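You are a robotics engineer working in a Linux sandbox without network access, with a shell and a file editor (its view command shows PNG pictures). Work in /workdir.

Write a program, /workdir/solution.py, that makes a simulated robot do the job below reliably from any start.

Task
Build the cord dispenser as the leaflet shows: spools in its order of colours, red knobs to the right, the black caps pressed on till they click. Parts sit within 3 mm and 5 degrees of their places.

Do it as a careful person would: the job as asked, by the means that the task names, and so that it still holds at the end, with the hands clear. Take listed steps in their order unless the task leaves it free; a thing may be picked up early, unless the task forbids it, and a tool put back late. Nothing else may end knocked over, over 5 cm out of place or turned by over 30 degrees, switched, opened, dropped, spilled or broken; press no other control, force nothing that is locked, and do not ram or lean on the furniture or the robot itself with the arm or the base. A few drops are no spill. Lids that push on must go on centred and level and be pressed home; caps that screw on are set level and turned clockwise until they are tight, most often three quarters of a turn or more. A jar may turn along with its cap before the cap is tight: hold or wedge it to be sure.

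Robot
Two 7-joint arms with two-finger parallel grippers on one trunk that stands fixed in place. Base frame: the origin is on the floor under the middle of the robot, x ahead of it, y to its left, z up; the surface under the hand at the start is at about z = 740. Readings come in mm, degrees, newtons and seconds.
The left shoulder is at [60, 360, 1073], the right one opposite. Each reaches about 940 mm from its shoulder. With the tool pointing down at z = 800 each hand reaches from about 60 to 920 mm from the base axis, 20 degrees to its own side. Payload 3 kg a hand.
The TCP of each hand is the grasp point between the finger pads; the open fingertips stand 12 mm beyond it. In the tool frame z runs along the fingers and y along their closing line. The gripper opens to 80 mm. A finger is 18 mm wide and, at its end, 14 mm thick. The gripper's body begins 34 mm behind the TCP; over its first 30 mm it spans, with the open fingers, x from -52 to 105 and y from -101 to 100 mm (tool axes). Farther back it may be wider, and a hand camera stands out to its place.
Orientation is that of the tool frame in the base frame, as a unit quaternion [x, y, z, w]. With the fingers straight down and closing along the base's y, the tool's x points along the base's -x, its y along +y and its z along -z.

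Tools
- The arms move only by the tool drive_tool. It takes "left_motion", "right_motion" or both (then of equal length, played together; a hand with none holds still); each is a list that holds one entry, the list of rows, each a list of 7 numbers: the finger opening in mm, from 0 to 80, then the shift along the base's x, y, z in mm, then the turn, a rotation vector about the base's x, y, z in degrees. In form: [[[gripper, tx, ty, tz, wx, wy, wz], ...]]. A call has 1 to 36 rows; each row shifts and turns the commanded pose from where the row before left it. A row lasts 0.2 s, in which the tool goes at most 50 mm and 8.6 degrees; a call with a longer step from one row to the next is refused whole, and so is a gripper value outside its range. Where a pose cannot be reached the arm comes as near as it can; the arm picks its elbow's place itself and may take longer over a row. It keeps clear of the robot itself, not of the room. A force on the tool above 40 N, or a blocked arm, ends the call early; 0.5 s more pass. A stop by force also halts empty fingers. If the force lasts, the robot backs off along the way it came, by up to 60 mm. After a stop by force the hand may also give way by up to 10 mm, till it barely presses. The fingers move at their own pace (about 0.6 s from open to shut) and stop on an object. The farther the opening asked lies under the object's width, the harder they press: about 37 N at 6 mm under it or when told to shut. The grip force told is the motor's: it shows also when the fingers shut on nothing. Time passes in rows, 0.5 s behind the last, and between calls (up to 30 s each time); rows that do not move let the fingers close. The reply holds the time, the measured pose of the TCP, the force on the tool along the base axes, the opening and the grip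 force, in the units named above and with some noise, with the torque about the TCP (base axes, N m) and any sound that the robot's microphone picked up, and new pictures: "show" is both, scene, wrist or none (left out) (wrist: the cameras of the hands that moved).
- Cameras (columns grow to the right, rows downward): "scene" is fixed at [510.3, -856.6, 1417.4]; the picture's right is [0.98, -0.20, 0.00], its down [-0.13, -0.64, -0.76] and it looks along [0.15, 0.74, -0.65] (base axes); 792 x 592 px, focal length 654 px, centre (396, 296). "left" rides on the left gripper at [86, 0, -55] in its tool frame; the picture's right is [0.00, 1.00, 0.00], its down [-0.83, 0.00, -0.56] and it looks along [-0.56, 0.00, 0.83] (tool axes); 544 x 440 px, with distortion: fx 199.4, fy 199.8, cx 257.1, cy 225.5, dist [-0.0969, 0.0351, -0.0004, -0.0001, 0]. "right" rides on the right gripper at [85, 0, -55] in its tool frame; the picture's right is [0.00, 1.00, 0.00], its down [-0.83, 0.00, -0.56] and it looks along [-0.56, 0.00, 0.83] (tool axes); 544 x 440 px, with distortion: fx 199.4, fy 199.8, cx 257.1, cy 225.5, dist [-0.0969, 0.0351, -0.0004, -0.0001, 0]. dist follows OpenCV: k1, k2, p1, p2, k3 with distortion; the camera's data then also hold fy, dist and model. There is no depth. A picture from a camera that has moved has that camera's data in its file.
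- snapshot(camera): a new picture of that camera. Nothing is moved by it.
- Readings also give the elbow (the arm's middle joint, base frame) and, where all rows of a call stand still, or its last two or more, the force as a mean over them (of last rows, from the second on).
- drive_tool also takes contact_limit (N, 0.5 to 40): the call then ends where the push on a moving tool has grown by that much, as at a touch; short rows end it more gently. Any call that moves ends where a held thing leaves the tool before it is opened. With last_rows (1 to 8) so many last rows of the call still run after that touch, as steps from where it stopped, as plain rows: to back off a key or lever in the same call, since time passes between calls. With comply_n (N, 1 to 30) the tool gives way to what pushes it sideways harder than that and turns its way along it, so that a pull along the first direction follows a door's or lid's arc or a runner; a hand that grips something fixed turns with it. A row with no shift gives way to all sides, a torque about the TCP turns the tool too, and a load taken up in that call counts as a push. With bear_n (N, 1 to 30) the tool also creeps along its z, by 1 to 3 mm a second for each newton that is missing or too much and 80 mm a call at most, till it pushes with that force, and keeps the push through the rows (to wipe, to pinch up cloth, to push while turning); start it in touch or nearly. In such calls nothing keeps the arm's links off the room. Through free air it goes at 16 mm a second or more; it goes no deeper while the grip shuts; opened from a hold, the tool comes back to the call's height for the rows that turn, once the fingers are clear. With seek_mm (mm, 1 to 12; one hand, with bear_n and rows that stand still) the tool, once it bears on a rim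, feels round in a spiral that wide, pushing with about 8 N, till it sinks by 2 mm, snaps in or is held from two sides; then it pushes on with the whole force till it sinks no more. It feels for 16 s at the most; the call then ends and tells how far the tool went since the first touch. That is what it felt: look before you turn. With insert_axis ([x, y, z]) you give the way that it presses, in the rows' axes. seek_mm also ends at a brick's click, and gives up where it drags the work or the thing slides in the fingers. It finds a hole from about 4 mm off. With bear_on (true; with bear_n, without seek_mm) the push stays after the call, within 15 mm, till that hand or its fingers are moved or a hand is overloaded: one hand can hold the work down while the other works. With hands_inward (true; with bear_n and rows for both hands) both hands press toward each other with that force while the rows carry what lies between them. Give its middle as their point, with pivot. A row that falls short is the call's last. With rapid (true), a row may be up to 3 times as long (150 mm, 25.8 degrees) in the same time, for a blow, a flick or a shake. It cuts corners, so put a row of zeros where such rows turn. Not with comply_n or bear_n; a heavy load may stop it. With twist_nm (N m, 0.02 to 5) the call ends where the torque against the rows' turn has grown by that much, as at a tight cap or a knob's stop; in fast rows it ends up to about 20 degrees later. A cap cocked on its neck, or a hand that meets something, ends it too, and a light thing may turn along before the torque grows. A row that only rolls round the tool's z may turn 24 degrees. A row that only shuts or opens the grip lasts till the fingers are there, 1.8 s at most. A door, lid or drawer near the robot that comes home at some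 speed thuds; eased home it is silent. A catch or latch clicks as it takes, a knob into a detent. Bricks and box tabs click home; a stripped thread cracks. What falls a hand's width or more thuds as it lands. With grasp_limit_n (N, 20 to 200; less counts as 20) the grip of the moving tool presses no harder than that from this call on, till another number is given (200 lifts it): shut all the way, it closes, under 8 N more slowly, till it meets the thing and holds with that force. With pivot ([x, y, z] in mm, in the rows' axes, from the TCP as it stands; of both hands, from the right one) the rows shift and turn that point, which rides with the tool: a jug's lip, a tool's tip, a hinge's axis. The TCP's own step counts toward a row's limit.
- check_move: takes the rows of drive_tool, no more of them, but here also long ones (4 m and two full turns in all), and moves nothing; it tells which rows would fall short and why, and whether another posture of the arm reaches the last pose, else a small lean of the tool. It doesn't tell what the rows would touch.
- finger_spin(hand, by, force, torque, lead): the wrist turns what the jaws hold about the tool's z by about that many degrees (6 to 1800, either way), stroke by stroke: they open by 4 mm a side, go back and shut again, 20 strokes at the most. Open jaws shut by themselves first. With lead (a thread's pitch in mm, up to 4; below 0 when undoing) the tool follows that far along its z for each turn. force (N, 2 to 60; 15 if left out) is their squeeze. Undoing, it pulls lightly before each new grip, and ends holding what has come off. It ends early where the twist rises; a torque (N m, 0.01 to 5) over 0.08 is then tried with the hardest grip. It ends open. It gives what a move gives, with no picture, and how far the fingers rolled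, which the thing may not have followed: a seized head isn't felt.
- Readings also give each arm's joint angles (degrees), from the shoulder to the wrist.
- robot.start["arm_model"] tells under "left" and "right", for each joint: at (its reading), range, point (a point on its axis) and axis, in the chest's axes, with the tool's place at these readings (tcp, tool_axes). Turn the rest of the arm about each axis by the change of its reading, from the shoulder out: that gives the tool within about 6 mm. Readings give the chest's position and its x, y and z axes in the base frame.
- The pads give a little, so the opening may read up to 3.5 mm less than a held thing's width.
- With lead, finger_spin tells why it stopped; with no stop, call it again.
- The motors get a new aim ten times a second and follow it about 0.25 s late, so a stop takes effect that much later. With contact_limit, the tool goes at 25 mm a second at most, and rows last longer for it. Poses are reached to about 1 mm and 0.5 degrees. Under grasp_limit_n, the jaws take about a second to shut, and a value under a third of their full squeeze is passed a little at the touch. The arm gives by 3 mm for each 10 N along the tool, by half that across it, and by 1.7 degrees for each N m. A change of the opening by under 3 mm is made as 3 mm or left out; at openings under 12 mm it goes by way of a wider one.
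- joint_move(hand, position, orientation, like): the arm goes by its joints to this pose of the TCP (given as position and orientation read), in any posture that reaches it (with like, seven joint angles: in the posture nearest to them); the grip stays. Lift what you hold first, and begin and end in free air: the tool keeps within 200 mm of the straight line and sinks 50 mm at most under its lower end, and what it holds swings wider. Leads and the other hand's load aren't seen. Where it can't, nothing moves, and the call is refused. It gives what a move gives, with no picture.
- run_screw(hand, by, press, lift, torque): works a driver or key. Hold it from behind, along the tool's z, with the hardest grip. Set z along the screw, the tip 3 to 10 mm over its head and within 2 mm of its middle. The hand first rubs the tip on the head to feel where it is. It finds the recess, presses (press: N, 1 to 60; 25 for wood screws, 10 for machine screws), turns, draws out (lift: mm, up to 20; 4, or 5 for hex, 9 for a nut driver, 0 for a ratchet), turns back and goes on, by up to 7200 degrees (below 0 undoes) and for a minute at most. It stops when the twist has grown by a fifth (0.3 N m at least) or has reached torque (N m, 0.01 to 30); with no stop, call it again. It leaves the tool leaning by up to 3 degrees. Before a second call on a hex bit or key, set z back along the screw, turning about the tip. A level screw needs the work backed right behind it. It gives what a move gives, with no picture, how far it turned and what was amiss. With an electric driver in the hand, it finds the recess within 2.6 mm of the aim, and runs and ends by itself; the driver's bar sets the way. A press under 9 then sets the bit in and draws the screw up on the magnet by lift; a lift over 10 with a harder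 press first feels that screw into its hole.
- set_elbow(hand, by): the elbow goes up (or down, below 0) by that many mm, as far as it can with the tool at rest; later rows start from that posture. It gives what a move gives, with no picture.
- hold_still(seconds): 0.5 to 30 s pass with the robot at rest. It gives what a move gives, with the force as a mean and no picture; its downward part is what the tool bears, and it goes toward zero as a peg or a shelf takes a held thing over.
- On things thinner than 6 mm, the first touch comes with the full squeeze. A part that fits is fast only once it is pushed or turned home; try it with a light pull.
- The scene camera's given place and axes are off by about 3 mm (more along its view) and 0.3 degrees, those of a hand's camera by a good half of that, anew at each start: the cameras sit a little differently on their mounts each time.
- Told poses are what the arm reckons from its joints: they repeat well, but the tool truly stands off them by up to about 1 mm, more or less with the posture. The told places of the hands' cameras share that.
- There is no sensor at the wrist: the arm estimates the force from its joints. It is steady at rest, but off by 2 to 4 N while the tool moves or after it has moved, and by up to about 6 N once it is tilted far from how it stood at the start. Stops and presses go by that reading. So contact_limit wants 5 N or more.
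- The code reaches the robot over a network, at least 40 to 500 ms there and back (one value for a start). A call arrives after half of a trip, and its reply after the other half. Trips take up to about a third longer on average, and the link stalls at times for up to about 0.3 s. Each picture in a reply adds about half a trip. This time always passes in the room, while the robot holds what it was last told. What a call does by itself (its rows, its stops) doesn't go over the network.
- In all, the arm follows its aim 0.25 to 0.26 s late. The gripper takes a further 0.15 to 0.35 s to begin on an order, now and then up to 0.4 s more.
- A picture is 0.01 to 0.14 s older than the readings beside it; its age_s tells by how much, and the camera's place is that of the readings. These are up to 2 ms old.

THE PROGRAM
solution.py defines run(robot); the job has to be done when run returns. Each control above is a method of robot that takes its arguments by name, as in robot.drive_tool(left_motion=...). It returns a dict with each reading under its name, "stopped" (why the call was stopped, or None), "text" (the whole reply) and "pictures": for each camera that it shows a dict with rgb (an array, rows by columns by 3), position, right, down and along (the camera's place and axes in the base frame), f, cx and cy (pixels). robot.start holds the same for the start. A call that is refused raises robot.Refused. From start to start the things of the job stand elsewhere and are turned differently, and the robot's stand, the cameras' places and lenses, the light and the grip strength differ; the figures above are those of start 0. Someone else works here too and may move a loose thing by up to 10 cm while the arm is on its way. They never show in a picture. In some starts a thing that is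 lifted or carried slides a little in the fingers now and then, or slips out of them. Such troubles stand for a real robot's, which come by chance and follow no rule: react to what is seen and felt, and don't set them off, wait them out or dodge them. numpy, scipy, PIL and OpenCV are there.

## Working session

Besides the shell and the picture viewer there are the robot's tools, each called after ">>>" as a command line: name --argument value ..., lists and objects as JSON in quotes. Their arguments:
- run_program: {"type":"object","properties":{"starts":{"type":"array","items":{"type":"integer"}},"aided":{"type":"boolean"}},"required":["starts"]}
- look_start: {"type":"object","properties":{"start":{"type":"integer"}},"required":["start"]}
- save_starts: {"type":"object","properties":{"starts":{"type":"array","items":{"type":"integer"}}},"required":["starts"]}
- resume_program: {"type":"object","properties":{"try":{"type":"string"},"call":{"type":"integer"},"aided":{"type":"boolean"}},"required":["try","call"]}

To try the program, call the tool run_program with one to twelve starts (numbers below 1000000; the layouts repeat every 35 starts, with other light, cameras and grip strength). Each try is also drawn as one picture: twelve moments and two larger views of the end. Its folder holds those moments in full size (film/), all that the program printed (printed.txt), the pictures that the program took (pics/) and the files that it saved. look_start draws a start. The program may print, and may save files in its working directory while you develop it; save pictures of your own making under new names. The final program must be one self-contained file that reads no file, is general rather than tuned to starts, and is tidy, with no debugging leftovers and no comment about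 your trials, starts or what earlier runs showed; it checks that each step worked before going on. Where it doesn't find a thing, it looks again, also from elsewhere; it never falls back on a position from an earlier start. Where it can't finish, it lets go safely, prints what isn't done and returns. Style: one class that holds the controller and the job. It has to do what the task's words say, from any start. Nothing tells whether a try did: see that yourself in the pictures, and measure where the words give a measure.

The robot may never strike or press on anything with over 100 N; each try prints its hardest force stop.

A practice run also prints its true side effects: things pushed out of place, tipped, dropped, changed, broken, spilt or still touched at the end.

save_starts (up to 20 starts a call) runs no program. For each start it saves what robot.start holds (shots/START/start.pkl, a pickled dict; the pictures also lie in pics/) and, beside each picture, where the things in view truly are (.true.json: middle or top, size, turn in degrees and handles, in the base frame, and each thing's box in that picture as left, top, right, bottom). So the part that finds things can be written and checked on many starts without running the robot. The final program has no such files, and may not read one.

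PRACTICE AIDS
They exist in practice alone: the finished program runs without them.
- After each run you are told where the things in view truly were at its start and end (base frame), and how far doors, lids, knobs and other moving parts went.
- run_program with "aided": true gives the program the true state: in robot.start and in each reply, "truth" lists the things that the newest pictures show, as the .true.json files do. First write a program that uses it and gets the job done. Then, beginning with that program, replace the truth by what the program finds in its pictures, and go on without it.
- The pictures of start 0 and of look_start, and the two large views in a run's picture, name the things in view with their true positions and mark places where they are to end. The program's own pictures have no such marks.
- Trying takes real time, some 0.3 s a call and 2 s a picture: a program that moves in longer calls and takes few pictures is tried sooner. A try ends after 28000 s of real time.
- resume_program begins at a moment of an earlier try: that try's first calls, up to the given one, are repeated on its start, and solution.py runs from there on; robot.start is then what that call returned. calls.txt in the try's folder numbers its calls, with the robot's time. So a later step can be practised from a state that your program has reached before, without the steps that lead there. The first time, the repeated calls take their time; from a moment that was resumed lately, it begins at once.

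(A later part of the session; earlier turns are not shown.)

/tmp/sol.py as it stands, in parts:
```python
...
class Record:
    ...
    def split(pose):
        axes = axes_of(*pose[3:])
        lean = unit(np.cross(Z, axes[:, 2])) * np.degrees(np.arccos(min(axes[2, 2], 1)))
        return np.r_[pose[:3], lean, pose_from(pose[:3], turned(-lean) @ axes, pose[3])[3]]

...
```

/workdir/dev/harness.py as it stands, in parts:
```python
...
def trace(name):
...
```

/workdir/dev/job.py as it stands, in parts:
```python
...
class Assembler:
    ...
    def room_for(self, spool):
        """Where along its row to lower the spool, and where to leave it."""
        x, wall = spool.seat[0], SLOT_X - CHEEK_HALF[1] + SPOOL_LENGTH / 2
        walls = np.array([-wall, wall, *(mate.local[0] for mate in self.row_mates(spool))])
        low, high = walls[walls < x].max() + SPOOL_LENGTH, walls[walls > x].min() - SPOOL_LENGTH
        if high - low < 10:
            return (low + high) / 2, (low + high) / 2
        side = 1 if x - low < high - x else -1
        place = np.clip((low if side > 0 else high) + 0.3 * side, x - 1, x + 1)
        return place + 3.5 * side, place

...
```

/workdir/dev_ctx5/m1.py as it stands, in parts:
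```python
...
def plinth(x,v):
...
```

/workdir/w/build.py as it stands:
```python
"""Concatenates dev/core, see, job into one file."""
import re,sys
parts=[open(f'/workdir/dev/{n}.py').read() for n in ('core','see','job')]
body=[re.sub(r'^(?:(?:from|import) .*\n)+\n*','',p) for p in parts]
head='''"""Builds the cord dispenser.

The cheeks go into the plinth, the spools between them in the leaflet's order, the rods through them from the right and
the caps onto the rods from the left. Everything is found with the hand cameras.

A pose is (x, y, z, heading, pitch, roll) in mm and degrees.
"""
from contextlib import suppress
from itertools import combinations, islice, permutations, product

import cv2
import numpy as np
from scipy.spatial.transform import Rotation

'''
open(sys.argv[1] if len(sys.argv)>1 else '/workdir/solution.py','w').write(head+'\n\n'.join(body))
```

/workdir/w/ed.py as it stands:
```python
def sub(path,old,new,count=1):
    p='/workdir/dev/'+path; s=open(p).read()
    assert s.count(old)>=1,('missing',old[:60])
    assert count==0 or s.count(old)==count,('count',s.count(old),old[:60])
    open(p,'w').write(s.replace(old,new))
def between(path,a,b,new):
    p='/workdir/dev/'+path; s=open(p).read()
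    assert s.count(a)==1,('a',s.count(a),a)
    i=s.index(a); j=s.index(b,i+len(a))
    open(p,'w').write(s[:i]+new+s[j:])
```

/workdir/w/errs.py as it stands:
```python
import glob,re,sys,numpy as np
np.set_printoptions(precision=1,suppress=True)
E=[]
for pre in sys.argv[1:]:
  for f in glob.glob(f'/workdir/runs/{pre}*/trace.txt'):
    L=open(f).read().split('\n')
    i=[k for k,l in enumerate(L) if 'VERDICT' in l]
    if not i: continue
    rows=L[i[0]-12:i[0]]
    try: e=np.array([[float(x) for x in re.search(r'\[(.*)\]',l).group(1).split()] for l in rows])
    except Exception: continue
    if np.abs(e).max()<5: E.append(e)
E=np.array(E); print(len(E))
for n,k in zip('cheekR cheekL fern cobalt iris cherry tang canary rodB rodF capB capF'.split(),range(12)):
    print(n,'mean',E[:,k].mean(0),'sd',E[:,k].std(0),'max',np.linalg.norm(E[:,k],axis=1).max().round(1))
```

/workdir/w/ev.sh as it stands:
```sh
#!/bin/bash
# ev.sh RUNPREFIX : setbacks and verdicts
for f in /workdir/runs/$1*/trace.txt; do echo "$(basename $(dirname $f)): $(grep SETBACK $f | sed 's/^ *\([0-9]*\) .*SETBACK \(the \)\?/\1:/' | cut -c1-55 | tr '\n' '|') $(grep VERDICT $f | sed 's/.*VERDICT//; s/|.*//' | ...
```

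>>> run_program --starts '[72,73,74,75,76,77,78,79,80,81,82,83]' --aided true

```text
start 72: the program ran to its end; ended at 802 s after 313 calls; force stops 0; side effects: none; picture: runs/053_start72/film.png
truly, at the start (base frame, mm): dispenser plinth middle [798.0, -147.0, 757.0], turned -112.0 degrees; dispenser cheek middle [846.0, -371.0, 781.0], turned -90.0 degrees; dispenser cheek middle [845.0, -451.0, 781.0], turned -90.0 degrees; cherry cord spool middle [817.0, 80.0, 765.0], turned 0.0 degrees; tangerine cord spool middle [755.0, 160.0, 765.0], turned 0.0 degrees; canary cord spool middle [879.0, 80.0, 765.0], turned 0.0 degrees; fern cord spool middle [755.0, 80.0, 765.0], turned 0.0 degrees; cobalt cord spool middle [879.0, 160.0, 765.0], turned 0.0 degrees; iris cord spool middle [817.0, 160.0, 765.0], turned 0.0 degrees; spool rod middle [695.0, -411.0, 767.0], turned 180.0 degrees; spool rod middle [750.0, -411.0, 767.0], turned 180.0 degrees; rod cap middle [694.0, 160.0, 761.0], turned 180.0 degrees; rod cap middle [694.0, 80.0, 761.0], turned 180.0 degrees; spool pack middle [672.0, 375.0, 759.0], turned -95.0 degrees; spool board middle [790.0, 120.0, 749.0], turned -90.0 degrees; spool pack middle [760.0, 375.0, 759.0], turned -84.0 degrees
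truly, at the end (base frame, mm): dispenser plinth middle [658.0, -73.0, 757.0], turned -91.0 degrees; dispenser cheek middle [657.0, -147.0, 782.0], turned -91.0 degrees; dispenser cheek middle [659.0, 2.0, 782.0], turned -91.0 degrees; cherry cord spool middle [632.0, -26.0, 782.0], turned -1.0 degrees; tangerine cord spool middle [630.0, -74.0, 783.0], turned 179.0 degrees; canary cord spool middle [630.0, -119.0, 782.0], turned -1.0 degrees; fern cord spool middle [687.0, -27.0, 782.0], turned -1.0 degrees; cobalt cord spool middle [686.0, -74.0, 782.0], turned -1.0 degrees; iris cord spool middle [686.0, -119.0, 782.0], turned -1.0 degrees; spool rod middle [630.0, -76.0, 782.0], turned 179.0 degrees; spool rod middle [686.0, -76.0, 782.0], turned 179.0 degrees; rod cap middle [687.0, 17.0, 782.0], turned 179.0 degrees; rod cap middle [632.0, 17.0, 782.0], turned -1.0 degrees; calculator middle [400.0, -630.0, 810.0], turned 174.0 degrees; spool pack middle [672.0, 469.0, 759.0], turned -86.0 degrees; spool pack middle [672.0, 375.0, 759.0], turned -95.0 degrees
The cord dispenser is built.
worst 1.6 far 0  0

start 73: the program ran to its end; ended at 825 s after 316 calls; force stops 1, the hardest at 43 N; side effects: none; picture: runs/053_start73/film.png
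truly, at the start (base frame, mm): dispenser plinth middle [731.0, -216.0, 757.0], turned -86.0 degrees; dispenser cheek middle [797.0, -486.0, 781.0], turned -100.0 degrees; dispenser cheek middle [783.0, -565.0, 781.0], turned -100.0 degrees; cherry cord spool middle [767.0, -20.0, 765.0], turned 0.0 degrees; tangerine cord spool middle [705.0, 60.0, 765.0], turned 0.0 degrees; canary cord spool middle [829.0, -20.0, 765.0], turned 0.0 degrees; fern cord spool middle [705.0, -20.0, 765.0], turned 0.0 degrees; cobalt cord spool middle [829.0, 60.0, 765.0], turned 0.0 degrees; iris cord spool middle [767.0, 60.0, 765.0], turned 0.0 degrees; spool rod middle [642.0, -500.0, 767.0], turned 170.0 degrees; spool rod middle [696.0, -509.0, 767.0], turned 170.0 degrees; rod cap middle [644.0, 60.0, 761.0], turned 180.0 degrees; rod cap middle [644.0, -20.0, 761.0], turned 180.0 degrees; spool board middle [740.0, 20.0, 749.0], turned -90.0 degrees; spool pack middle [622.0, 275.0, 759.0], turned -95.0 degrees; spool pack middle [710.0, 275.0, 759.0], turned -84.0 degrees
truly, at the end (base frame, mm): dispenser plinth middle [613.0, -170.0, 757.0], turned -91.0 degrees; dispenser cheek middle [612.0, -244.0, 782.0], turned -91.0 degrees; dispenser cheek middle [614.0, -95.0, 782.0], turned -91.0 degrees; cherry cord spool middle [586.0, -124.0, 783.0], turned -1.0 degrees; tangerine cord spool middle [585.0, -170.0, 783.0], turned 179.0 degrees; canary cord spool middle [585.0, -216.0, 782.0], turned -1.0 degrees; fern cord spool middle [642.0, -124.0, 782.0], turned -1.0 degrees; cobalt cord spool middle [641.0, -170.0, 783.0], turned -1.0 degrees; iris cord spool middle [640.0, -216.0, 783.0], turned -1.0 degrees; spool rod middle [585.0, -173.0, 782.0], turned 179.0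 degrees; spool rod middle [641.0, -173.0, 782.0], turned 179.0 degrees; rod cap middle [642.0, -80.0, 782.0], turned -1.0 degrees; spool pack middle [622.0, 369.0, 759.0], turned -86.0 degrees; spool pack middle [622.0, 275.0, 759.0], turned -95.0 degrees; spool pack middle [710.0, 369.0, 759.0], turned -92.0 degrees; rod board middle [736.0, -514.0, 753.0], turned -100.0 degrees
The cord dispenser is built.
worst 1.6 far 0  1

start 74: the program ran to its end; ended at 750 s after 295 calls; force stops 0; side effects: none; picture: runs/053_start74/film.png
truly, at the start (base frame, mm): dispenser plinth middle [787.0, -120.0, 757.0], turned -87.0 degrees; dispenser cheek middle [832.0, -356.0, 781.0], turned -86.0 degrees; dispenser cheek middle [837.0, -436.0, 781.0], turned -86.0 degrees; cherry cord spool middle [817.0, 80.0, 765.0], turned 0.0 degrees; tangerine cord spool middle [755.0, 160.0, 765.0], turned 0.0 degrees; canary cord spool middle [879.0, 80.0, 765.0], turned 0.0 degrees; fern cord spool middle [755.0, 80.0, 765.0], turned 0.0 degrees; cobalt cord spool middle [879.0, 160.0, 765.0], turned 0.0 degrees; iris cord spool middle [817.0, 160.0, 765.0], turned 0.0 degrees; spool rod middle [685.0, -406.0, 767.0], turned -176.0 degrees; spool rod middle [739.0, -403.0, 767.0], turned -176.0 degrees; rod cap middle [694.0, 160.0, 761.0], turned 180.0 degrees; rod cap middle [694.0, 80.0, 761.0], turned 180.0 degrees; spool pack middle [672.0, 375.0, 759.0], turned -95.0 degrees; spool board middle [790.0, 120.0, 749.0], turned -90.0 degrees; spool pack middle [760.0, 375.0, 759.0], turned -84.0 degrees
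truly, at the end (base frame, mm): dispenser plinth middle [664.0, -73.0, 757.0], turned -90.0 degrees; dispenser cheek middle [664.0, -147.0, 782.0], turned -90.0 degrees; dispenser cheek middle [664.0, 1.0, 782.0], turned -90.0 degrees; cherry cord spool middle [636.0, -28.0, 783.0], turned 0.0 degrees; tangerine cord spool middle [636.0, -74.0, 783.0], turned 0.0 degrees; canary cord spool middle [635.0, -119.0, 782.0], turned 0.0 degrees; fern cord spool middle [692.0, -27.0, 782.0], turned 0.0 degrees; cobalt cord spool middle [692.0, -74.0, 783.0], turned 0.0 degrees; iris cord spool middle [691.0, -120.0, 782.0], turned 180.0 degrees; spool rod middle [636.0, -76.0, 782.0], turned -180.0 degrees; spool rod middle [692.0, -77.0, 782.0], turned -180.0 degrees; rod cap middle [692.0, 16.0, 782.0], turned 180.0 degrees; rod cap middle [636.0, 17.0, 782.0], turned -180.0 degrees; calculator middle [400.0, -630.0, 810.0], turned 174.0 degrees; spool pack middle [672.0, 469.0, 759.0], turned -86.0 degrees; spool pack middle [672.0, 375.0, 759.0], turned -95.0 degrees
The cord dispenser is built.
worst 1.7 far 0  0

start 75: the program ran to its end; ended at 830 s after 284 calls; force stops 0; side effects: none; picture: runs/053_start75/film.png
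truly, at the start (base frame, mm): dispenser plinth middle [713.0, -107.0, 757.0], turned -86.0 degrees; dispenser cheek middle [797.0, -320.0, 781.0], turned -93.0 degrees; dispenser cheek middle [792.0, -399.0, 781.0], turned -93.0 degrees; cherry cord spool middle [767.0, 130.0, 765.0], turned 0.0 degrees; tangerine cord spool middle [705.0, 210.0, 765.0], turned 0.0 degrees; canary cord spool middle [829.0, 130.0, 765.0], turned 0.0 degrees; fern cord spool middle [705.0, 130.0, 765.0], turned 0.0 degrees; cobalt cord spool middle [829.0, 210.0, 765.0], turned 0.0 degrees; iris cord spool middle [767.0, 210.0, 765.0], turned 0.0 degrees; spool rod middle [644.0, -352.0, 767.0], turned 177.0 degrees; spool rod middle [699.0, -355.0, 767.0], turned 177.0 degrees; rod cap middle [644.0, 210.0, 761.0], turned 180.0 degrees; rod cap middle [644.0, 130.0, 761.0], turned 180.0 degrees; spool pack middle [622.0, 425.0, 759.0], turned -95.0 degrees; rod board middle [739.0, -356.0, 753.0], turned -93.0 degrees; spool pack middle [710.0, 425.0, 759.0], turned -84.0 degrees
truly, at the end (base frame, mm): dispenser plinth middle [652.0, -67.0, 757.0], turned -90.0 degrees; dispenser cheek middle [651.0, -142.0, 782.0], turned -90.0 degrees; dispenser cheek middle [652.0, 7.0, 782.0], turned -90.0 degrees; cherry cord spool middle [624.0, -22.0, 782.0], turned 0.0 degrees; tangerine cord spool middle [624.0, -68.0, 782.0], turned 0.0 degrees; canary cord spool middle [623.0, -114.0, 782.0], turned 0.0 degrees; fern cord spool middle [680.0, -22.0, 782.0], turned 1.0 degrees; cobalt cord spool middle [680.0, -68.0, 783.0], turned -180.0 degrees; iris cord spool middle [680.0, -114.0, 782.0], turned 0.0 degrees; spool rod middle [623.0, -70.0, 782.0], turned 180.0 degrees;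 spool rod middle [679.0, -71.0, 782.0], turned 180.0 degrees; rod cap middle [680.0, 22.0, 782.0], turned 0.0 degrees; rod cap middle [624.0, 23.0, 782.0], turned 180.0 degrees; spool pack middle [622.0, 425.0, 759.0], turned -95.0 degrees; calculator middle [350.0, -580.0, 810.0], turned 174.0 degrees; spool pack middle [622.0, 519.0, 759.0], turned -86.0 degrees
The cord dispenser is built.
worst 1.8 far 0  0

start 76: the program ran to its end; ended at 783 s after 292 calls; force stops 0; side effects: none; picture: runs/053_start76/film.png
truly, at the start (base frame, mm): dispenser plinth middle [749.0, -82.0, 757.0], turned -89.0 degrees; dispenser cheek middle [787.0, -319.0, 781.0], turned -90.0 degrees; dispenser cheek middle [786.0, -399.0, 781.0], turned -90.0 degrees; cherry cord spool middle [767.0, 130.0, 765.0], turned 0.0 degrees; tangerine cord spool middle [705.0, 210.0, 765.0], turned 0.0 degrees; canary cord spool middle [829.0, 130.0, 765.0], turned 0.0 degrees; fern cord spool middle [705.0, 130.0, 765.0], turned 0.0 degrees; cobalt cord spool middle [829.0, 210.0, 765.0], turned 0.0 degrees; iris cord spool middle [767.0, 210.0, 765.0], turned 0.0 degrees; spool rod middle [636.0, -360.0, 767.0], turned 180.0 degrees; spool rod middle [691.0, -360.0, 767.0], turned 180.0 degrees; rod cap middle [644.0, 210.0, 761.0], turned 180.0 degrees; rod cap middle [644.0, 130.0, 761.0], turned 180.0 degrees; spool board middle [740.0, 170.0, 749.0], turned -90.0 degrees; spool pack middle [622.0, 425.0, 759.0], turned -95.0 degrees; spool pack middle [710.0, 425.0, 759.0], turned -84.0 degrees
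truly, at the end (base frame, mm): dispenser plinth middle [681.0, -28.0, 757.0], turned -92.0 degrees; dispenser cheek middle [678.0, -102.0, 782.0], turned -92.0 degrees; dispenser cheek middle [683.0, 47.0, 782.0], turned -92.0 degrees; cherry cord spool middle [655.0, 18.0, 783.0], turned -2.0 degrees; tangerine cord spool middle [653.0, -28.0, 783.0], turned -2.0 degrees; canary cord spool middle [652.0, -73.0, 782.0], turned -2.0 degrees; fern cord spool middle [711.0, 17.0, 783.0], turned -2.0 degrees; cobalt cord spool middle [709.0, -29.0, 783.0], turned -2.0 degrees; iris cord spool middle [708.0, -75.0, 782.0], turned -2.0 degrees; spool rod middle [653.0, -31.0, 782.0], turned 178.0 degrees; spool rod middle [709.0, -33.0, 782.0], turned 178.0 degrees; rod cap middle [656.0, 62.0, 782.0], turned 178.0 degrees; rod cap middle [712.0, 60.0, 782.0], turned 178.0 degrees; spool pack middle [622.0, 425.0, 759.0], turned -95.0 degrees; calculator middle [350.0, -580.0, 810.0], turned 174.0 degrees; spool pack middle [622.0, 519.0, 759.0], turned -86.0 degrees
The cord dispenser is built.
worst 1.7 far 0  0

start 77: the program ran to its end; ended at 840 s after 318 calls; force stops 0; side effects: none; picture: runs/053_start77/film.png
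truly, at the start (base frame, mm): dispenser plinth middle [775.0, -63.0, 757.0], turned -96.0 degrees; dispenser cheek middle [848.0, -322.0, 781.0], turned -93.0 degrees; dispenser cheek middle [844.0, -402.0, 781.0], turned -93.0 degrees; cherry cord spool middle [817.0, 130.0, 765.0], turned 0.0 degrees; tangerine cord spool middle [755.0, 210.0, 765.0], turned 0.0 degrees; canary cord spool middle [879.0, 130.0, 765.0], turned 0.0 degrees; fern cord spool middle [755.0, 130.0, 765.0], turned 0.0 degrees; cobalt cord spool middle [879.0, 210.0, 765.0], turned 0.0 degrees; iris cord spool middle [817.0, 210.0, 765.0], turned 0.0 degrees; spool rod middle [695.0, -356.0, 767.0], turned 177.0 degrees; spool rod middle [750.0, -358.0, 767.0], turned 177.0 degrees; rod cap middle [694.0, 210.0, 761.0], turned 180.0 degrees; rod cap middle [694.0, 130.0, 761.0], turned 180.0 degrees; rod board middle [791.0, -359.0, 753.0], turned -93.0 degrees; spool pack middle [672.0, 425.0, 759.0], turned -95.0 degrees; spool pack middle [760.0, 425.0, 759.0], turned -84.0 degrees
truly, at the end (base frame, mm): dispenser plinth middle [686.0, -20.0, 757.0], turned -91.0 degrees; dispenser cheek middle [685.0, -94.0, 782.0], turned -91.0 degrees; dispenser cheek middle [687.0, 55.0, 782.0], turned -91.0 degrees; cherry cord spool middle [660.0, 25.0, 782.0], turned -1.0 degrees; tangerine cord spool middle [659.0, -21.0, 782.0], turned -1.0 degrees; canary cord spool middle [657.0, -66.0, 782.0], turned -1.0 degrees; fern cord spool middle [716.0, 25.0, 782.0], turned -1.0 degrees; cobalt cord spool middle [714.0, -21.0, 783.0], turned -1.0 degrees; iris cord spool middle [714.0, -67.0, 782.0], turned -1.0 degrees; spool rod middle [658.0, -23.0, 782.0], turned 179.0 degrees; spool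 rod middle [714.0, -24.0, 782.0], turned 179.0 degrees; rod cap middle [716.0, 69.0, 782.0], turned -1.0 degrees; rod cap middle [660.0, 70.0, 782.0], turned -1.0 degrees; calculator middle [400.0, -580.0, 810.0], turned 174.0 degrees; rubber stamp middle [430.0, -700.0, 839.0], turned -172.0 degrees; spool pack middle [672.0, 425.0, 759.0], turned -95.0 degrees
The cord dispenser is built.
worst 1.8 far 0  0

start 78: the program ran to its end; ended at 790 s after 302 calls; force stops 0; side effects: none; picture: runs/053_start78/film.png
truly, at the start (base frame, mm): dispenser plinth middle [773.0, -81.0, 757.0], turned -105.0 degrees; dispenser cheek middle [814.0, -307.0, 781.0], turned -77.0 degrees; dispenser cheek middle [831.0, -385.0, 781.0], turned -77.0 degrees; cherry cord spool middle [817.0, 130.0, 765.0], turned 0.0 degrees; tangerine cord spool middle [755.0, 210.0, 765.0], turned 0.0 degrees; canary cord spool middle [879.0, 130.0, 765.0], turned 0.0 degrees; fern cord spool middle [755.0, 130.0, 765.0], turned 0.0 degrees; cobalt cord spool middle [879.0, 210.0, 765.0], turned 0.0 degrees; iris cord spool middle [817.0, 210.0, 765.0], turned 0.0 degrees; spool rod middle [676.0, -380.0, 767.0], turned -167.0 degrees; spool rod middle [730.0, -368.0, 767.0], turned -167.0 degrees; rod cap middle [694.0, 210.0, 761.0], turned 180.0 degrees; rod cap middle [694.0, 130.0, 761.0], turned 180.0 degrees; rod board middle [769.0, -358.0, 753.0], turned -77.0 degrees; spool pack middle [672.0, 425.0, 759.0], turned -95.0 degrees; spool board middle [790.0, 170.0, 749.0], turned -90.0 degrees
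truly, at the end (base frame, mm): dispenser plinth middle [687.0, -20.0, 757.0], turned -90.0 degrees; dispenser cheek middle [686.0, -94.0, 782.0], turned -90.0 degrees; dispenser cheek middle [687.0, 55.0, 782.0], turned -91.0 degrees; cherry cord spool middle [659.0, 26.0, 782.0], turned 0.0 degrees; tangerine cord spool middle [659.0, -20.0, 782.0], turned 0.0 degrees; canary cord spool middle [658.0, -66.0, 782.0], turned 0.0 degrees; fern cord spool middle [715.0, 26.0, 783.0], turned 0.0 degrees; cobalt cord spool middle [714.0, -20.0, 782.0], turned 0.0 degrees; iris cord spool middle [715.0, -66.0, 783.0], turned 0.0 degrees; spool rod middle [658.0, -23.0, 782.0], turned 180.0 degrees; spool rod middle [714.0, -23.0, 782.0], turned 180.0 degrees; rod cap middle [659.0, 70.0, 782.0], turned 179.0 degrees; rod cap middle [715.0, 70.0, 782.0], turned 180.0 degrees; calculator middle [400.0, -580.0, 810.0], turned 174.0 degrees; rubber stamp middle [430.0, -700.0, 839.0], turned -172.0 degrees; spool pack middle [672.0, 425.0, 759.0], turned -95.0 degrees
The cord dispenser is built.
worst 1.5 far 0  0

start 79: the program ran to its end; ended at 820 s after 325 calls; force stops 0; side effects: none; picture: runs/053_start79/film.png
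truly, at the start (base frame, mm): dispenser plinth middle [756.0, -63.0, 757.0], turned -98.0 degrees; dispenser cheek middle [834.0, -325.0, 781.0], turned -88.0 degrees; dispenser cheek middle [837.0, -405.0, 781.0], turned -88.0 degrees; cherry cord spool middle [817.0, 130.0, 765.0], turned 0.0 degrees; tangerine cord spool middle [755.0, 210.0, 765.0], turned 0.0 degrees; canary cord spool middle [879.0, 130.0, 765.0], turned 0.0 degrees; fern cord spool middle [755.0, 130.0, 765.0], turned 0.0 degrees; cobalt cord spool middle [879.0, 210.0, 765.0], turned 0.0 degrees; iris cord spool middle [817.0, 210.0, 765.0], turned 0.0 degrees; spool rod middle [685.0, -372.0, 767.0], turned -178.0 degrees; spool rod middle [740.0, -370.0, 767.0], turned -178.0 degrees; rod cap middle [694.0, 210.0, 761.0], turned 180.0 degrees; rod cap middle [694.0, 130.0, 761.0], turned 180.0 degrees; rod board middle [780.0, -367.0, 753.0], turned -88.0 degrees; spool pack middle [672.0, 425.0, 759.0], turned -95.0 degrees; spool board middle [790.0, 170.0, 749.0], turned -90.0 degrees
truly, at the end (base frame, mm): dispenser plinth middle [680.0, -32.0, 757.0], turned -91.0 degrees; dispenser cheek middle [678.0, -106.0, 782.0], turned -91.0 degrees; dispenser cheek middle [682.0, 43.0, 782.0], turned -91.0 degrees; cherry cord spool middle [654.0, 15.0, 783.0], turned -1.0 degrees; tangerine cord spool middle [653.0, -32.0, 782.0], turned -1.0 degrees; canary cord spool middle [652.0, -78.0, 782.0], turned -1.0 degrees; fern cord spool middle [710.0, 13.0, 782.0], turned -1.0 degrees; cobalt cord spool middle [708.0, -34.0, 783.0], turned -1.0 degrees; iris cord spool middle [708.0, -79.0, 782.0], turned -3.0 degrees; spool rod middle [652.0, -35.0, 782.0], turned 179.0 degrees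; spool rod middle [708.0, -36.0, 782.0], turned 179.0 degrees; rod cap middle [654.0, 58.0, 782.0], turned -1.0 degrees; rod cap middle [710.0, 57.0, 782.0], turned -1.0 degrees; calculator middle [400.0, -580.0, 810.0], turned 174.0 degrees; rubber stamp middle [430.0, -700.0, 839.0], turned -172.0 degrees; spool pack middle [672.0, 425.0, 759.0], turned -95.0 degrees
The cord dispenser is built.
worst 1.7 far 0  2

start 80: the program ran to its end; ended at 725 s after 289 calls; force stops 0; side effects: none; picture: runs/053_start80/film.png
truly, at the start (base frame, mm): dispenser plinth middle [743.0, -101.0, 757.0], turned -98.0 degrees; dispenser cheek middle [800.0, -327.0, 781.0], turned -95.0 degrees; dispenser cheek middle [793.0, -406.0, 781.0], turned -95.0 degrees; cherry cord spool middle [767.0, 130.0, 765.0], turned 0.0 degrees; tangerine cord spool middle [705.0, 210.0, 765.0], turned 0.0 degrees; canary cord spool middle [829.0, 130.0, 765.0], turned 0.0 degrees; fern cord spool middle [705.0, 130.0, 765.0], turned 0.0 degrees; cobalt cord spool middle [829.0, 210.0, 765.0], turned 0.0 degrees; iris cord spool middle [767.0, 210.0, 765.0], turned 0.0 degrees; spool rod middle [647.0, -354.0, 767.0], turned 175.0 degrees; spool rod middle [701.0, -359.0, 767.0], turned 175.0 degrees; rod cap middle [644.0, 210.0, 761.0], turned 180.0 degrees; rod cap middle [644.0, 130.0, 761.0], turned 180.0 degrees; rod board middle [742.0, -362.0, 753.0], turned -95.0 degrees; spool board middle [740.0, 170.0, 749.0], turned -90.0 degrees; spool pack middle [622.0, 425.0, 759.0], turned -95.0 degrees
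truly, at the end (base frame, mm): dispenser plinth middle [676.0, -41.0, 757.0], turned -90.0 degrees; dispenser cheek middle [676.0, -116.0, 782.0], turned -90.0 degrees; dispenser cheek middle [676.0, 33.0, 782.0], turned -90.0 degrees; cherry cord spool middle [649.0, 4.0, 782.0], turned 0.0 degrees; tangerine cord spool middle [649.0, -42.0, 782.0], turned 0.0 degrees; canary cord spool middle [649.0, -88.0, 782.0], turned 0.0 degrees; fern cord spool middle [705.0, 4.0, 782.0], turned 0.0 degrees; cobalt cord spool middle [704.0, -42.0, 783.0], turned 0.0 degrees; iris cord spool middle [703.0, -88.0, 782.0], turned 180.0 degrees; spool rod middle [648.0, -45.0, 782.0], turned 180.0 degrees; spool rod middle [704.0, -45.0, 782.0], turned 180.0 degrees; rod cap middle [704.0, 48.0, 782.0], turned 0.0 degrees; rod cap middle [648.0, 48.0, 782.0], turned 0.0 degrees; spool pack middle [622.0, 425.0, 759.0], turned -95.0 degrees; calculator middle [350.0, -580.0, 810.0], turned 174.0 degrees; spool pack middle [622.0, 519.0, 759.0], turned -86.0 degrees
The cord dispenser is built.
worst 1.7 far 0  0

start 81: the program ran to its end; ended at 839 s after 323 calls; force stops 0; side effects: none; picture: runs/053_start81/film.png
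truly, at the start (base frame, mm): dispenser plinth middle [761.0, -147.0, 757.0], turned -112.0 degrees; dispenser cheek middle [837.0, -378.0, 781.0], turned -92.0 degrees; dispenser cheek middle [834.0, -458.0, 781.0], turned -92.0 degrees; cherry cord spool middle [817.0, 80.0, 765.0], turned 0.0 degrees; tangerine cord spool middle [755.0, 160.0, 765.0], turned 0.0 degrees; canary cord spool middle [879.0, 80.0, 765.0], turned 0.0 degrees; fern cord spool middle [755.0, 80.0, 765.0], turned 0.0 degrees; cobalt cord spool middle [879.0, 160.0, 765.0], turned 0.0 degrees; iris cord spool middle [817.0, 160.0, 765.0], turned 0.0 degrees; spool rod middle [685.0, -412.0, 767.0], turned 178.0 degrees; spool rod middle [740.0, -414.0, 767.0], turned 178.0 degrees; rod cap middle [694.0, 160.0, 761.0], turned 180.0 degrees; rod cap middle [694.0, 80.0, 761.0], turned 180.0 degrees; spool board middle [790.0, 120.0, 749.0], turned -90.0 degrees; calculator middle [400.0, -630.0, 810.0], turned 174.0 degrees; spool pack middle [672.0, 375.0, 759.0], turned -95.0 degrees
truly, at the end (base frame, mm): dispenser plinth middle [664.0, -68.0, 757.0], turned -91.0 degrees; dispenser cheek middle [664.0, -143.0, 782.0], turned -91.0 degrees; dispenser cheek middle [666.0, 6.0, 782.0], turned -91.0 degrees; cherry cord spool middle [638.0, -22.0, 782.0], turned -1.0 degrees; tangerine cord spool middle [636.0, -70.0, 782.0], turned 179.0 degrees; canary cord spool middle [636.0, -114.0, 782.0], turned -1.0 degrees; fern cord spool middle [694.0, -23.0, 782.0], turned -1.0 degrees; cobalt cord spool middle [693.0, -70.0, 783.0], turned -1.0 degrees; iris cord spool middle [692.0, -115.0, 782.0], turned -1.0 degrees; spool rod middle [637.0, -71.0, 782.0], turned 179.0 degrees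; spool rod middle [693.0, -72.0, 782.0], turned 179.0 degrees; rod cap middle [694.0, 21.0, 782.0], turned 179.0 degrees; rod cap middle [638.0, 22.0, 782.0], turned 179.0 degrees; calculator middle [400.0, -630.0, 810.0], turned 174.0 degrees; spool pack middle [672.0, 469.0, 759.0], turned -86.0 degrees; spool pack middle [672.0, 375.0, 759.0], turned -95.0 degrees
The cord dispenser is built.
worst 2.5 far 0 tangerine cord spool [ 2.5  0.  -0.3] 0 0

start 82: the program ran to its end; ended at 807 s after 299 calls; force stops 0; side effects: none; picture: runs/053_start82/film.png
truly, at the start (base frame, mm): dispenser plinth middle [719.0, -189.0, 757.0], turned -107.0 degrees; dispenser cheek middle [774.0, -411.0, 781.0], turned -85.0 degrees; dispenser cheek middle [781.0, -490.0, 781.0], turned -85.0 degrees; cherry cord spool middle [767.0, 30.0, 765.0], turned 0.0 degrees; tangerine cord spool middle [705.0, 110.0, 765.0], turned 0.0 degrees; canary cord spool middle [829.0, 30.0, 765.0], turned 0.0 degrees; fern cord spool middle [705.0, 30.0, 765.0], turned 0.0 degrees; cobalt cord spool middle [829.0, 110.0, 765.0], turned 0.0 degrees; iris cord spool middle [767.0, 110.0, 765.0], turned 0.0 degrees; spool rod middle [628.0, -464.0, 767.0], turned -175.0 degrees; spool rod middle [683.0, -460.0, 767.0], turned -175.0 degrees; rod cap middle [644.0, 110.0, 761.0], turned 180.0 degrees; rod cap middle [644.0, 30.0, 761.0], turned 180.0 degrees; rod board middle [723.0, -455.0, 753.0], turned -85.0 degrees; spool pack middle [622.0, 325.0, 759.0], turned -95.0 degrees; spool pack middle [710.0, 325.0, 759.0], turned -84.0 degrees
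truly, at the end (base frame, mm): dispenser plinth middle [614.0, -123.0, 757.0], turned -91.0 degrees; dispenser cheek middle [612.0, -197.0, 782.0], turned -91.0 degrees; dispenser cheek middle [615.0, -48.0, 782.0], turned -91.0 degrees; cherry cord spool middle [586.0, -77.0, 782.0], turned -1.0 degrees; tangerine cord spool middle [585.0, -124.0, 782.0], turned 179.0 degrees; canary cord spool middle [585.0, -168.0, 782.0], turned -1.0 degrees; fern cord spool middle [643.0, -78.0, 782.0], turned -1.0 degrees; cobalt cord spool middle [641.0, -125.0, 783.0], turned 179.0 degrees; iris cord spool middle [641.0, -169.0, 782.0], turned -1.0 degrees; spool rod middle [585.0, -127.0, 782.0], turned 179.0 degrees; spool rod middle [641.0, -127.0, 782.0], turned 179.0 degrees; rod cap middle [643.0, -34.0, 782.0], turned 179.0 degrees; rod cap middle [587.0, -34.0, 782.0], turned -1.0 degrees; spool pack middle [622.0, 419.0, 759.0], turned -86.0 degrees; spool pack middle [622.0, 325.0, 759.0], turned -95.0 degrees; spool pack middle [710.0, 419.0, 759.0], turned -92.0 degrees
The cord dispenser is built.
worst 1.9 far 0  1

start 83: the program ran to its end; ended at 737 s after 306 calls; force stops 0; side effects: none; picture: runs/053_start83/film.png
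truly, at the start (base frame, mm): dispenser plinth middle [735.0, -149.0, 757.0], turned -85.0 degrees; dispenser cheek middle [770.0, -357.0, 781.0], turned -81.0 degrees; dispenser cheek middle [783.0, -436.0, 781.0], turned -81.0 degrees; cherry cord spool middle [767.0, 80.0, 765.0], turned 0.0 degrees; tangerine cord spool middle [705.0, 160.0, 765.0], turned 0.0 degrees; canary cord spool middle [829.0, 80.0, 765.0], turned 0.0 degrees; fern cord spool middle [705.0, 80.0, 765.0], turned 0.0 degrees; cobalt cord spool middle [829.0, 160.0, 765.0], turned 0.0 degrees; iris cord spool middle [767.0, 160.0, 765.0], turned 0.0 degrees; spool rod middle [628.0, -421.0, 767.0], turned -171.0 degrees; spool rod middle [682.0, -413.0, 767.0], turned -171.0 degrees; rod cap middle [644.0, 160.0, 761.0], turned 180.0 degrees; rod cap middle [644.0, 80.0, 761.0], turned 180.0 degrees; rod board middle [722.0, -405.0, 753.0], turned -81.0 degrees; spool board middle [740.0, 120.0, 749.0], turned -90.0 degrees; calculator middle [350.0, -630.0, 810.0], turned 174.0 degrees
truly, at the end (base frame, mm): dispenser plinth middle [648.0, -74.0, 757.0], turned -91.0 degrees; dispenser cheek middle [647.0, -148.0, 782.0], turned -91.0 degrees; dispenser cheek middle [650.0, 1.0, 782.0], turned -91.0 degrees; cherry cord spool middle [621.0, -28.0, 783.0], turned -1.0 degrees; tangerine cord spool middle [621.0, -72.0, 783.0], turned -1.0 degrees; canary cord spool middle [619.0, -119.0, 782.0], turned 179.0 degrees; fern cord spool middle [677.0, -28.0, 783.0], turned -1.0 degrees; cobalt cord spool middle [676.0, -75.0, 783.0], turned -1.0 degrees; iris cord spool middle [676.0, -121.0, 782.0], turned -3.0 degrees; spool rod middle [620.0, -76.0, 782.0], turned 179.0 degrees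; spool rod middle [676.0, -77.0, 782.0], turned 179.0 degrees; rod cap middle [678.0, 16.0, 782.0], turned -1.0 degrees; rod cap middle [622.0, 17.0, 782.0], turned -1.0 degrees; spool pack middle [622.0, 469.0, 759.0], turned -86.0 degrees; spool pack middle [622.0, 375.0, 759.0], turned -95.0 degrees; calculator middle [350.0, -630.0, 810.0], turned 174.0 degrees
The cord dispenser is built.
worst 1.9 far 0  0
```

```bash
cd /workdir; bash w/ev.sh 053; python3 w/errs.py 053 050 047 | tail -14; for r in 73 79 82; do grep -B7 SETBACK runs/053_start$r/trace.txt | cut -c1-210; echo; done
```

```text
053_start72:   worst 1.6 far 0  
053_start73: 265:second cap slipped out of the fingers|  worst 1.6 far 0  
053_start74:   worst 1.7 far 0  
053_start75:   worst 1.8 far 0  
053_start76:   worst 1.7 far 0  
053_start77:   worst 1.8 far 0  
053_start78:   worst 1.5 far 0  
053_start79: 89:blue spool slipped out of the fingers|239:first cap slipped out of the fingers|  worst 1.7 far 0  
053_start80:   worst 1.7 far 0  
053_start81:   worst 2.5 far 0 tangerine cord spool [ 2.5  0.  -0.3] 0 
053_start82: 107:red spool slipped out of the fingers|  worst 1.9 far 0  
053_start83:   worst 1.9 far 0  
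28
cheekR mean [0.9 0.  0.3] sd [0.5 0.7 0. ] max 2.0
cheekL mean [-1.  -0.   0.3] sd [0.5 0.6 0. ] max 2.0
fern mean [-0.1  0.4 -0.1] sd [0.6 0.5 0.4] max 1.5
cobalt mean [0.5 0.1 0.5] sd [1.  0.6 0.4] max 2.5
iris mean [ 0.6  0.3 -0.1] sd [0.5 0.6 0.4] max 1.7
cherry mean [0.3 0.4 0.1] sd [0.6 0.7 0.5] max 1.7
tang mean [ 0.8  0.3 -0. ] sd [0.9 0.6 0.5] max 2.5
canary mean [ 0.5  0.1 -0.2] sd [0.5 0.7 0.3] max 2.0
rodB mean [-0.3 -0.1  0.2] sd [0.6 0.4 0. ] max 1.3
rodF mean [-0.2 -0.1  0.2] sd [0.6 0.4 0. ] max 1.3
capB mean [-0.3 -0.   0.2] sd [0.6 0.5 0. ] max 1.4
capF mean [-0.2  0.   0.2] sd [0.6 0.5 0. ] max 1.4
 259  702.7     = [648.6  60.6 761.1 270.5   0.    0. ]
 259  702.7    =  [648.6  60.6 761.1 270.5   0.    0. ] true-est [ 0.6 -0.6 -0.1] yaw 179.0 tilt 90
 259  702.7   close_on second cap plan(left [-1.   0.   8.3  0.   0.   0. ] at [648.6  61.6 769.4 -89.5   0.    0. ] cost 1)
 263  709.8    =  w 18.9
 264  711.0   = left
 265  712.9  lose 
 265  712.9    left [643.9 -38.5 826.  -90.8  -0.2  -0.3] F [1.9, 0.7, 0.4] w 0.0 stopped in row 8 (left hand): the held thing left the tool; the comman 
 265  712.9  SETBACK the second cap slipped out of the fingers

  83  226.9     = [879.5 208.9 765.3  90.9   0.    0. ]
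  83  226.9    =  [879.5 208.9 765.3  90.9   0.    0. ] true-est [ 1.1  0.5 -0.3] yaw 0.0 tilt 90
  83  226.9   close_on blue spool plan(left [ 0.  0.  4. 90.  0.  0.] at [ 878.2  208.9  769.1 -179.1  -20.    -0. ] cost 27)
  87  238.1    =  w 44.5
  88  239.4   set_down [817.  208.7 765.3  90.    0.    0. ]
  89  241.1    lose 
  89  241.1      left [ 846.7  208.7  825.1 -179.7   -9.6    0.1] F [0.1, 0.5, -1.1] w 0.8 stopped in row 6 (left hand): the held thing left the tool; the comman 
  89  241.1    SETBACK the blue spool slipped out of the fingers
--
 233  632.9     = [694.5 208.3 761.1 271.1   0.    0. ]
 233  632.9    =  [694.5 208.3 761.1 271.1   0.    0. ] true-est [-1.6  0.5 -0.1] yaw 180.0 tilt 90
 233  632.9   close_on first cap plan(left [-1.   0.   8.3  0.   0.   0. ] at [694.5 209.3 769.4 -88.9   0.    0. ] cost 1)
 237  640.3    =  w 18.7
 238  641.5   = left
 239  642.8  lose 
 239  642.8    left [689.3 196.6 818.2 -89.4   0.2  -0. ] F [-0.1, 1.3, -0.8] w 0.0 stopped in row 4 (left hand): the held thing left the tool; the comman 
 239  642.8  SETBACK the first cap slipped out of the fingers

 102  282.1     = [767.   29.7 765.3  90.6   0.    0. ]
 102  282.1    =  [767.   29.7 765.3  90.6   0.    0. ] true-est [ 0.3 -0.  -0.3] yaw 0.0 tilt 90
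 102  282.1   close_on red spool plan(left [0.  0.  7.5 0.  0.  0. ] at [767.   29.7 772.8 -89.4   0.    0. ] cost 1)
 105  289.3    =  w 27.8
 106  290.6   = left
 107  291.8  lose 
 107  291.8    left [766.8  30.1 843.5 -89.7   0.2  -0. ] F [0.6, -0.3, 0.8] w 0.0 stopped in row 3 (left hand): the held thing left the tool; the comman 
 107  291.8  SETBACK the red spool slipped out of the fingers
```

```bash
cd /workdir; cat > w/spoolerr.py <<'EOF'
import re,glob,sys,numpy as np
N=dict(green='fern',blue='cobalt',purple='iris',red='cherry',orange='tangerine',yellow='canary'); NOM=dict(green=-45.7,blue=0,purple=45.7,red=-45.7,orange=0,yellow=45.7)
R={k:[] for k in N}
for pre in sys.argv[1:]:
  for f in sorted(glob.glob(f'/workdir/runs/{pre}*/trace.txt')):
    t=open(f).read()
    if ' finish' not in t: continue
    last=[l for l in t.split('\n') if 'plinth [' in l and 'true-est' in l][-1]
    ch=[float(m) for m in re.findall(r'dispenser cheek \[ *([-\d.]+)',t)[:2]]
    for c,n in N.items():
        m=float(re.search(c+r' \[ *([-\d.]+)',last)[1])-NOM[c]; e=float(re.search(n+r' cord spool \[ *([-\d.]+)',t)[1])
        R[c].append((m,(e+e-np.mean(ch))/2-0))
for c,v in R.items():
    v=np.array(v); print(c,'meas',v[:,0].mean().round(2),v[:,0].std().round(2),'true',v[:,1].mean().round(2),v[:,1].std().round(2),'true-meas sd',(v[:,1]-v[:,0]).std().round(2), [tuple(map(float,r.round(1))) for r in v if abs(r[1])>1.7])
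EOF
python3 w/spoolerr.py 053 050 047 046; grep -n "orange" runs/053_start81/trace.txt | grep -o "^.\{16\}\|red \[.*yellow \[[^]]*\]\|let_go.*" | paste - - | cut -c1-170
```

```text
green meas 0.05 0.41 true 0.02 0.58 true-meas sd 0.44 []
blue meas 0.45 0.67 true 0.58 0.88 true-meas sd 0.45 [(1.1, 1.8), (1.3, 1.8), (-1.6, -2.0), (1.8, 2.2), (1.4, 2.2)]
purple meas 0.05 0.3 true 0.62 0.39 true-meas sd 0.35 []
red meas 0.27 0.57 true 0.22 0.64 true-meas sd 0.37 []
orange meas 0.7 0.72 true 0.89 0.87 true-meas sd 0.36 [(1.6, 1.8), (1.3, 1.8), (1.5, 2.2), (1.5, 1.8), (1.7, 2.2), (1.8, 1.8), (1.3, 2.0), (1.5, 2.2), (1.5, 2.2)]
yellow meas -0.06 0.41 true 0.54 0.51 true-meas sd 0.36 []
108:  65  182.2 	109:  65  182.2 
234: 173  456.0 	236: 173  456.0 
237: 173  456.0 	238: 173  456.0 
242: 175  466.9 	251: 188  495.1 
red [-45.7 -28.   14.5   0. ] orange [  1.8 -28.   14.5   0. ] yellow [ 46.7 -28.   14.5   0. ]	255: 191  510.8 
red [-45.  -28.   14.5   0. ] orange [  2.3 -28.   14.5   0. ] yellow [ 47.4 -28.   14.5   0. ]	277: 214  581.2 
red [-45.  -28.   14.5   0. ] orange [  2.1 -28.   14.5   0. ] yellow [ 46.3 -28.   14.5   0. ]	301: 237  650.9 
red [-45.1 -28.   14.5   0. ] orange [  2.1 -28.   14.5   0. ] yellow [ 46.3 -28.   14.5   0. ]	305: 240  662.8 
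red [-45.7 -28.   14.5   0. ] orange [  1.9 -28.   14.5   0. ] yellow [ 46.2 -28.   14.5   0. ]	338: 277  737.7 
red [-45.6 -28.   14.5   0. ] orange [  1.6 -28.   14.5   0. ] yellow [ 45.9 -28.   14.5   0. ]	367: 312  810.7 
red [-44.9 -28.   14.5   0. ] orange [  2.3 -28.   14.5   0. ] yellow [ 46.5 -28.   14.5   0. ]	370: 314  817.5 
red [-44.7 -28.   14.5   0. ] orange [  2.3 -28.   14.5   0. ] yellow [ 46.4 -28.   14.5   0. ]	373: 317  828.5 
red [-45.7 -28.   14.5   0. ] orange [  1.5 -28.   14.5   0. ] yellow [ 45.8 -28.   14.5   0. ]	
```

```bash
cd /workdir; for r in 81 72 79 82; do echo $r; grep "let_go\|plinth \[" runs/053_start$r/trace.txt | grep "14.5" | sed 's/.*true-est \[[^]]*\]//; s/.*let_go \[[^]]*\]/PUT/; s/ *-\?28\. *14.5[^]]*\]//g; s/\[ */ /g' | sed -n 1,14p | cut -c1-110; done
```

```text
81
PUT  -46.4
 green  -45.3
PUT  46.4
 green  -45.4 purple  46.3
PUT  0.5
 green  -45.4 blue  0.8 purple  46.
PUT  -46.4
 red  -45.5 green  -45.4 blue  1.1 purple  46.2
PUT  46.4
 red  -45.7 yellow  47.2 green  -45.5 blue  0.4 purple  46.1
PUT  0.7
 red  -45.7 orange  1.8 yellow  46.7 green  -45.5 blue  0.8 purple  45.9
 red  -45. orange  2.3 yellow  47.4 green  -44.6 blue  1.6 purple  46.8
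 red  -45. orange  2.1 yellow  46.3 green  -44.7 blue  1.7 purple  46.4
72
PUT  -46.4
 green  -46.2
PUT  46.4
 green  -46.1 purple  45.8
PUT  -0.1
 green  -46.1 blue  0.6 purple  46.1
PUT  -46.4
 red  -46.1 green  -46.2 blue  0.6 purple  46.2
PUT  46.4
 red  -46.1 yellow  46.9 green  -46.2 blue  0.7 purple  46.2
PUT  0.4
 red  -46.2 orange  1.4 yellow  47.1 green  -46.2 blue  0.7 purple  46.2
 red  -45.5 orange  1.7 yellow  47.3 green  -45.4 blue  1.3 purple  46.6
 red  -45.5 orange  1.7 yellow  46.4 green  -45.1 blue  1.2 purple  46.5
79
PUT  -46.4
 green  -45.4
PUT  46.4
 green  -45.6 purple  46.1
 green  -45.6 purple  46.1
PUT  0.3
 green  -45.6 blue  1. purple  46.2
PUT  -46.4
 red  -45.8 green  -45.5 blue  1.2 purple  46.5
PUT  46.4
 red  -45.9 yellow  46.2 green  -45.5 blue  0.9 purple  46.
PUT  0.1
 red  -45.8 orange  1. yellow  46.5 green  -45.5 blue  1.2 purple  46.6
 red  -45. orange  1.5 yellow  47.1 green  -44.6 blue  1.7 purple  47.
82
PUT  -46.4
 green  -45.3
PUT  46.4
 green  -45.3 purple  46.4
PUT  0.5
 green  -45.4 blue  1.2 purple  46.6
 green  -45.4 blue  1.4 purple  46.7
PUT  -46.4
 red  -45.2 green  -45.4 blue  1.2 purple  46.2
PUT  46.4
 red  -45.1 yellow  47. green  -45.4 blue  1.2 purple  46.6
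PUT  0.9
 red  -45.1 orange  1.9 yellow  46.6 green  -45.3 blue  1.2 purple  46.3
 red  -44.4 orange  2.4 yellow  47.4 green  -44.3 blue  2.3 purple  47.3
```

```bash
cd /workdir/w; python3 - <<'EOF'
from ed import *
sub('job.py','''        if high - low < 10:
            return (low + high) / 2, (low + high) / 2
''','''        if high - low < 10:
            place = np.clip(x, (low + high) / 2 - 0.6, (low + high) / 2 + 0.6)
            return place, place
''')
EOF
python3 build.py fallback2.py
```

```text
(no output)
```

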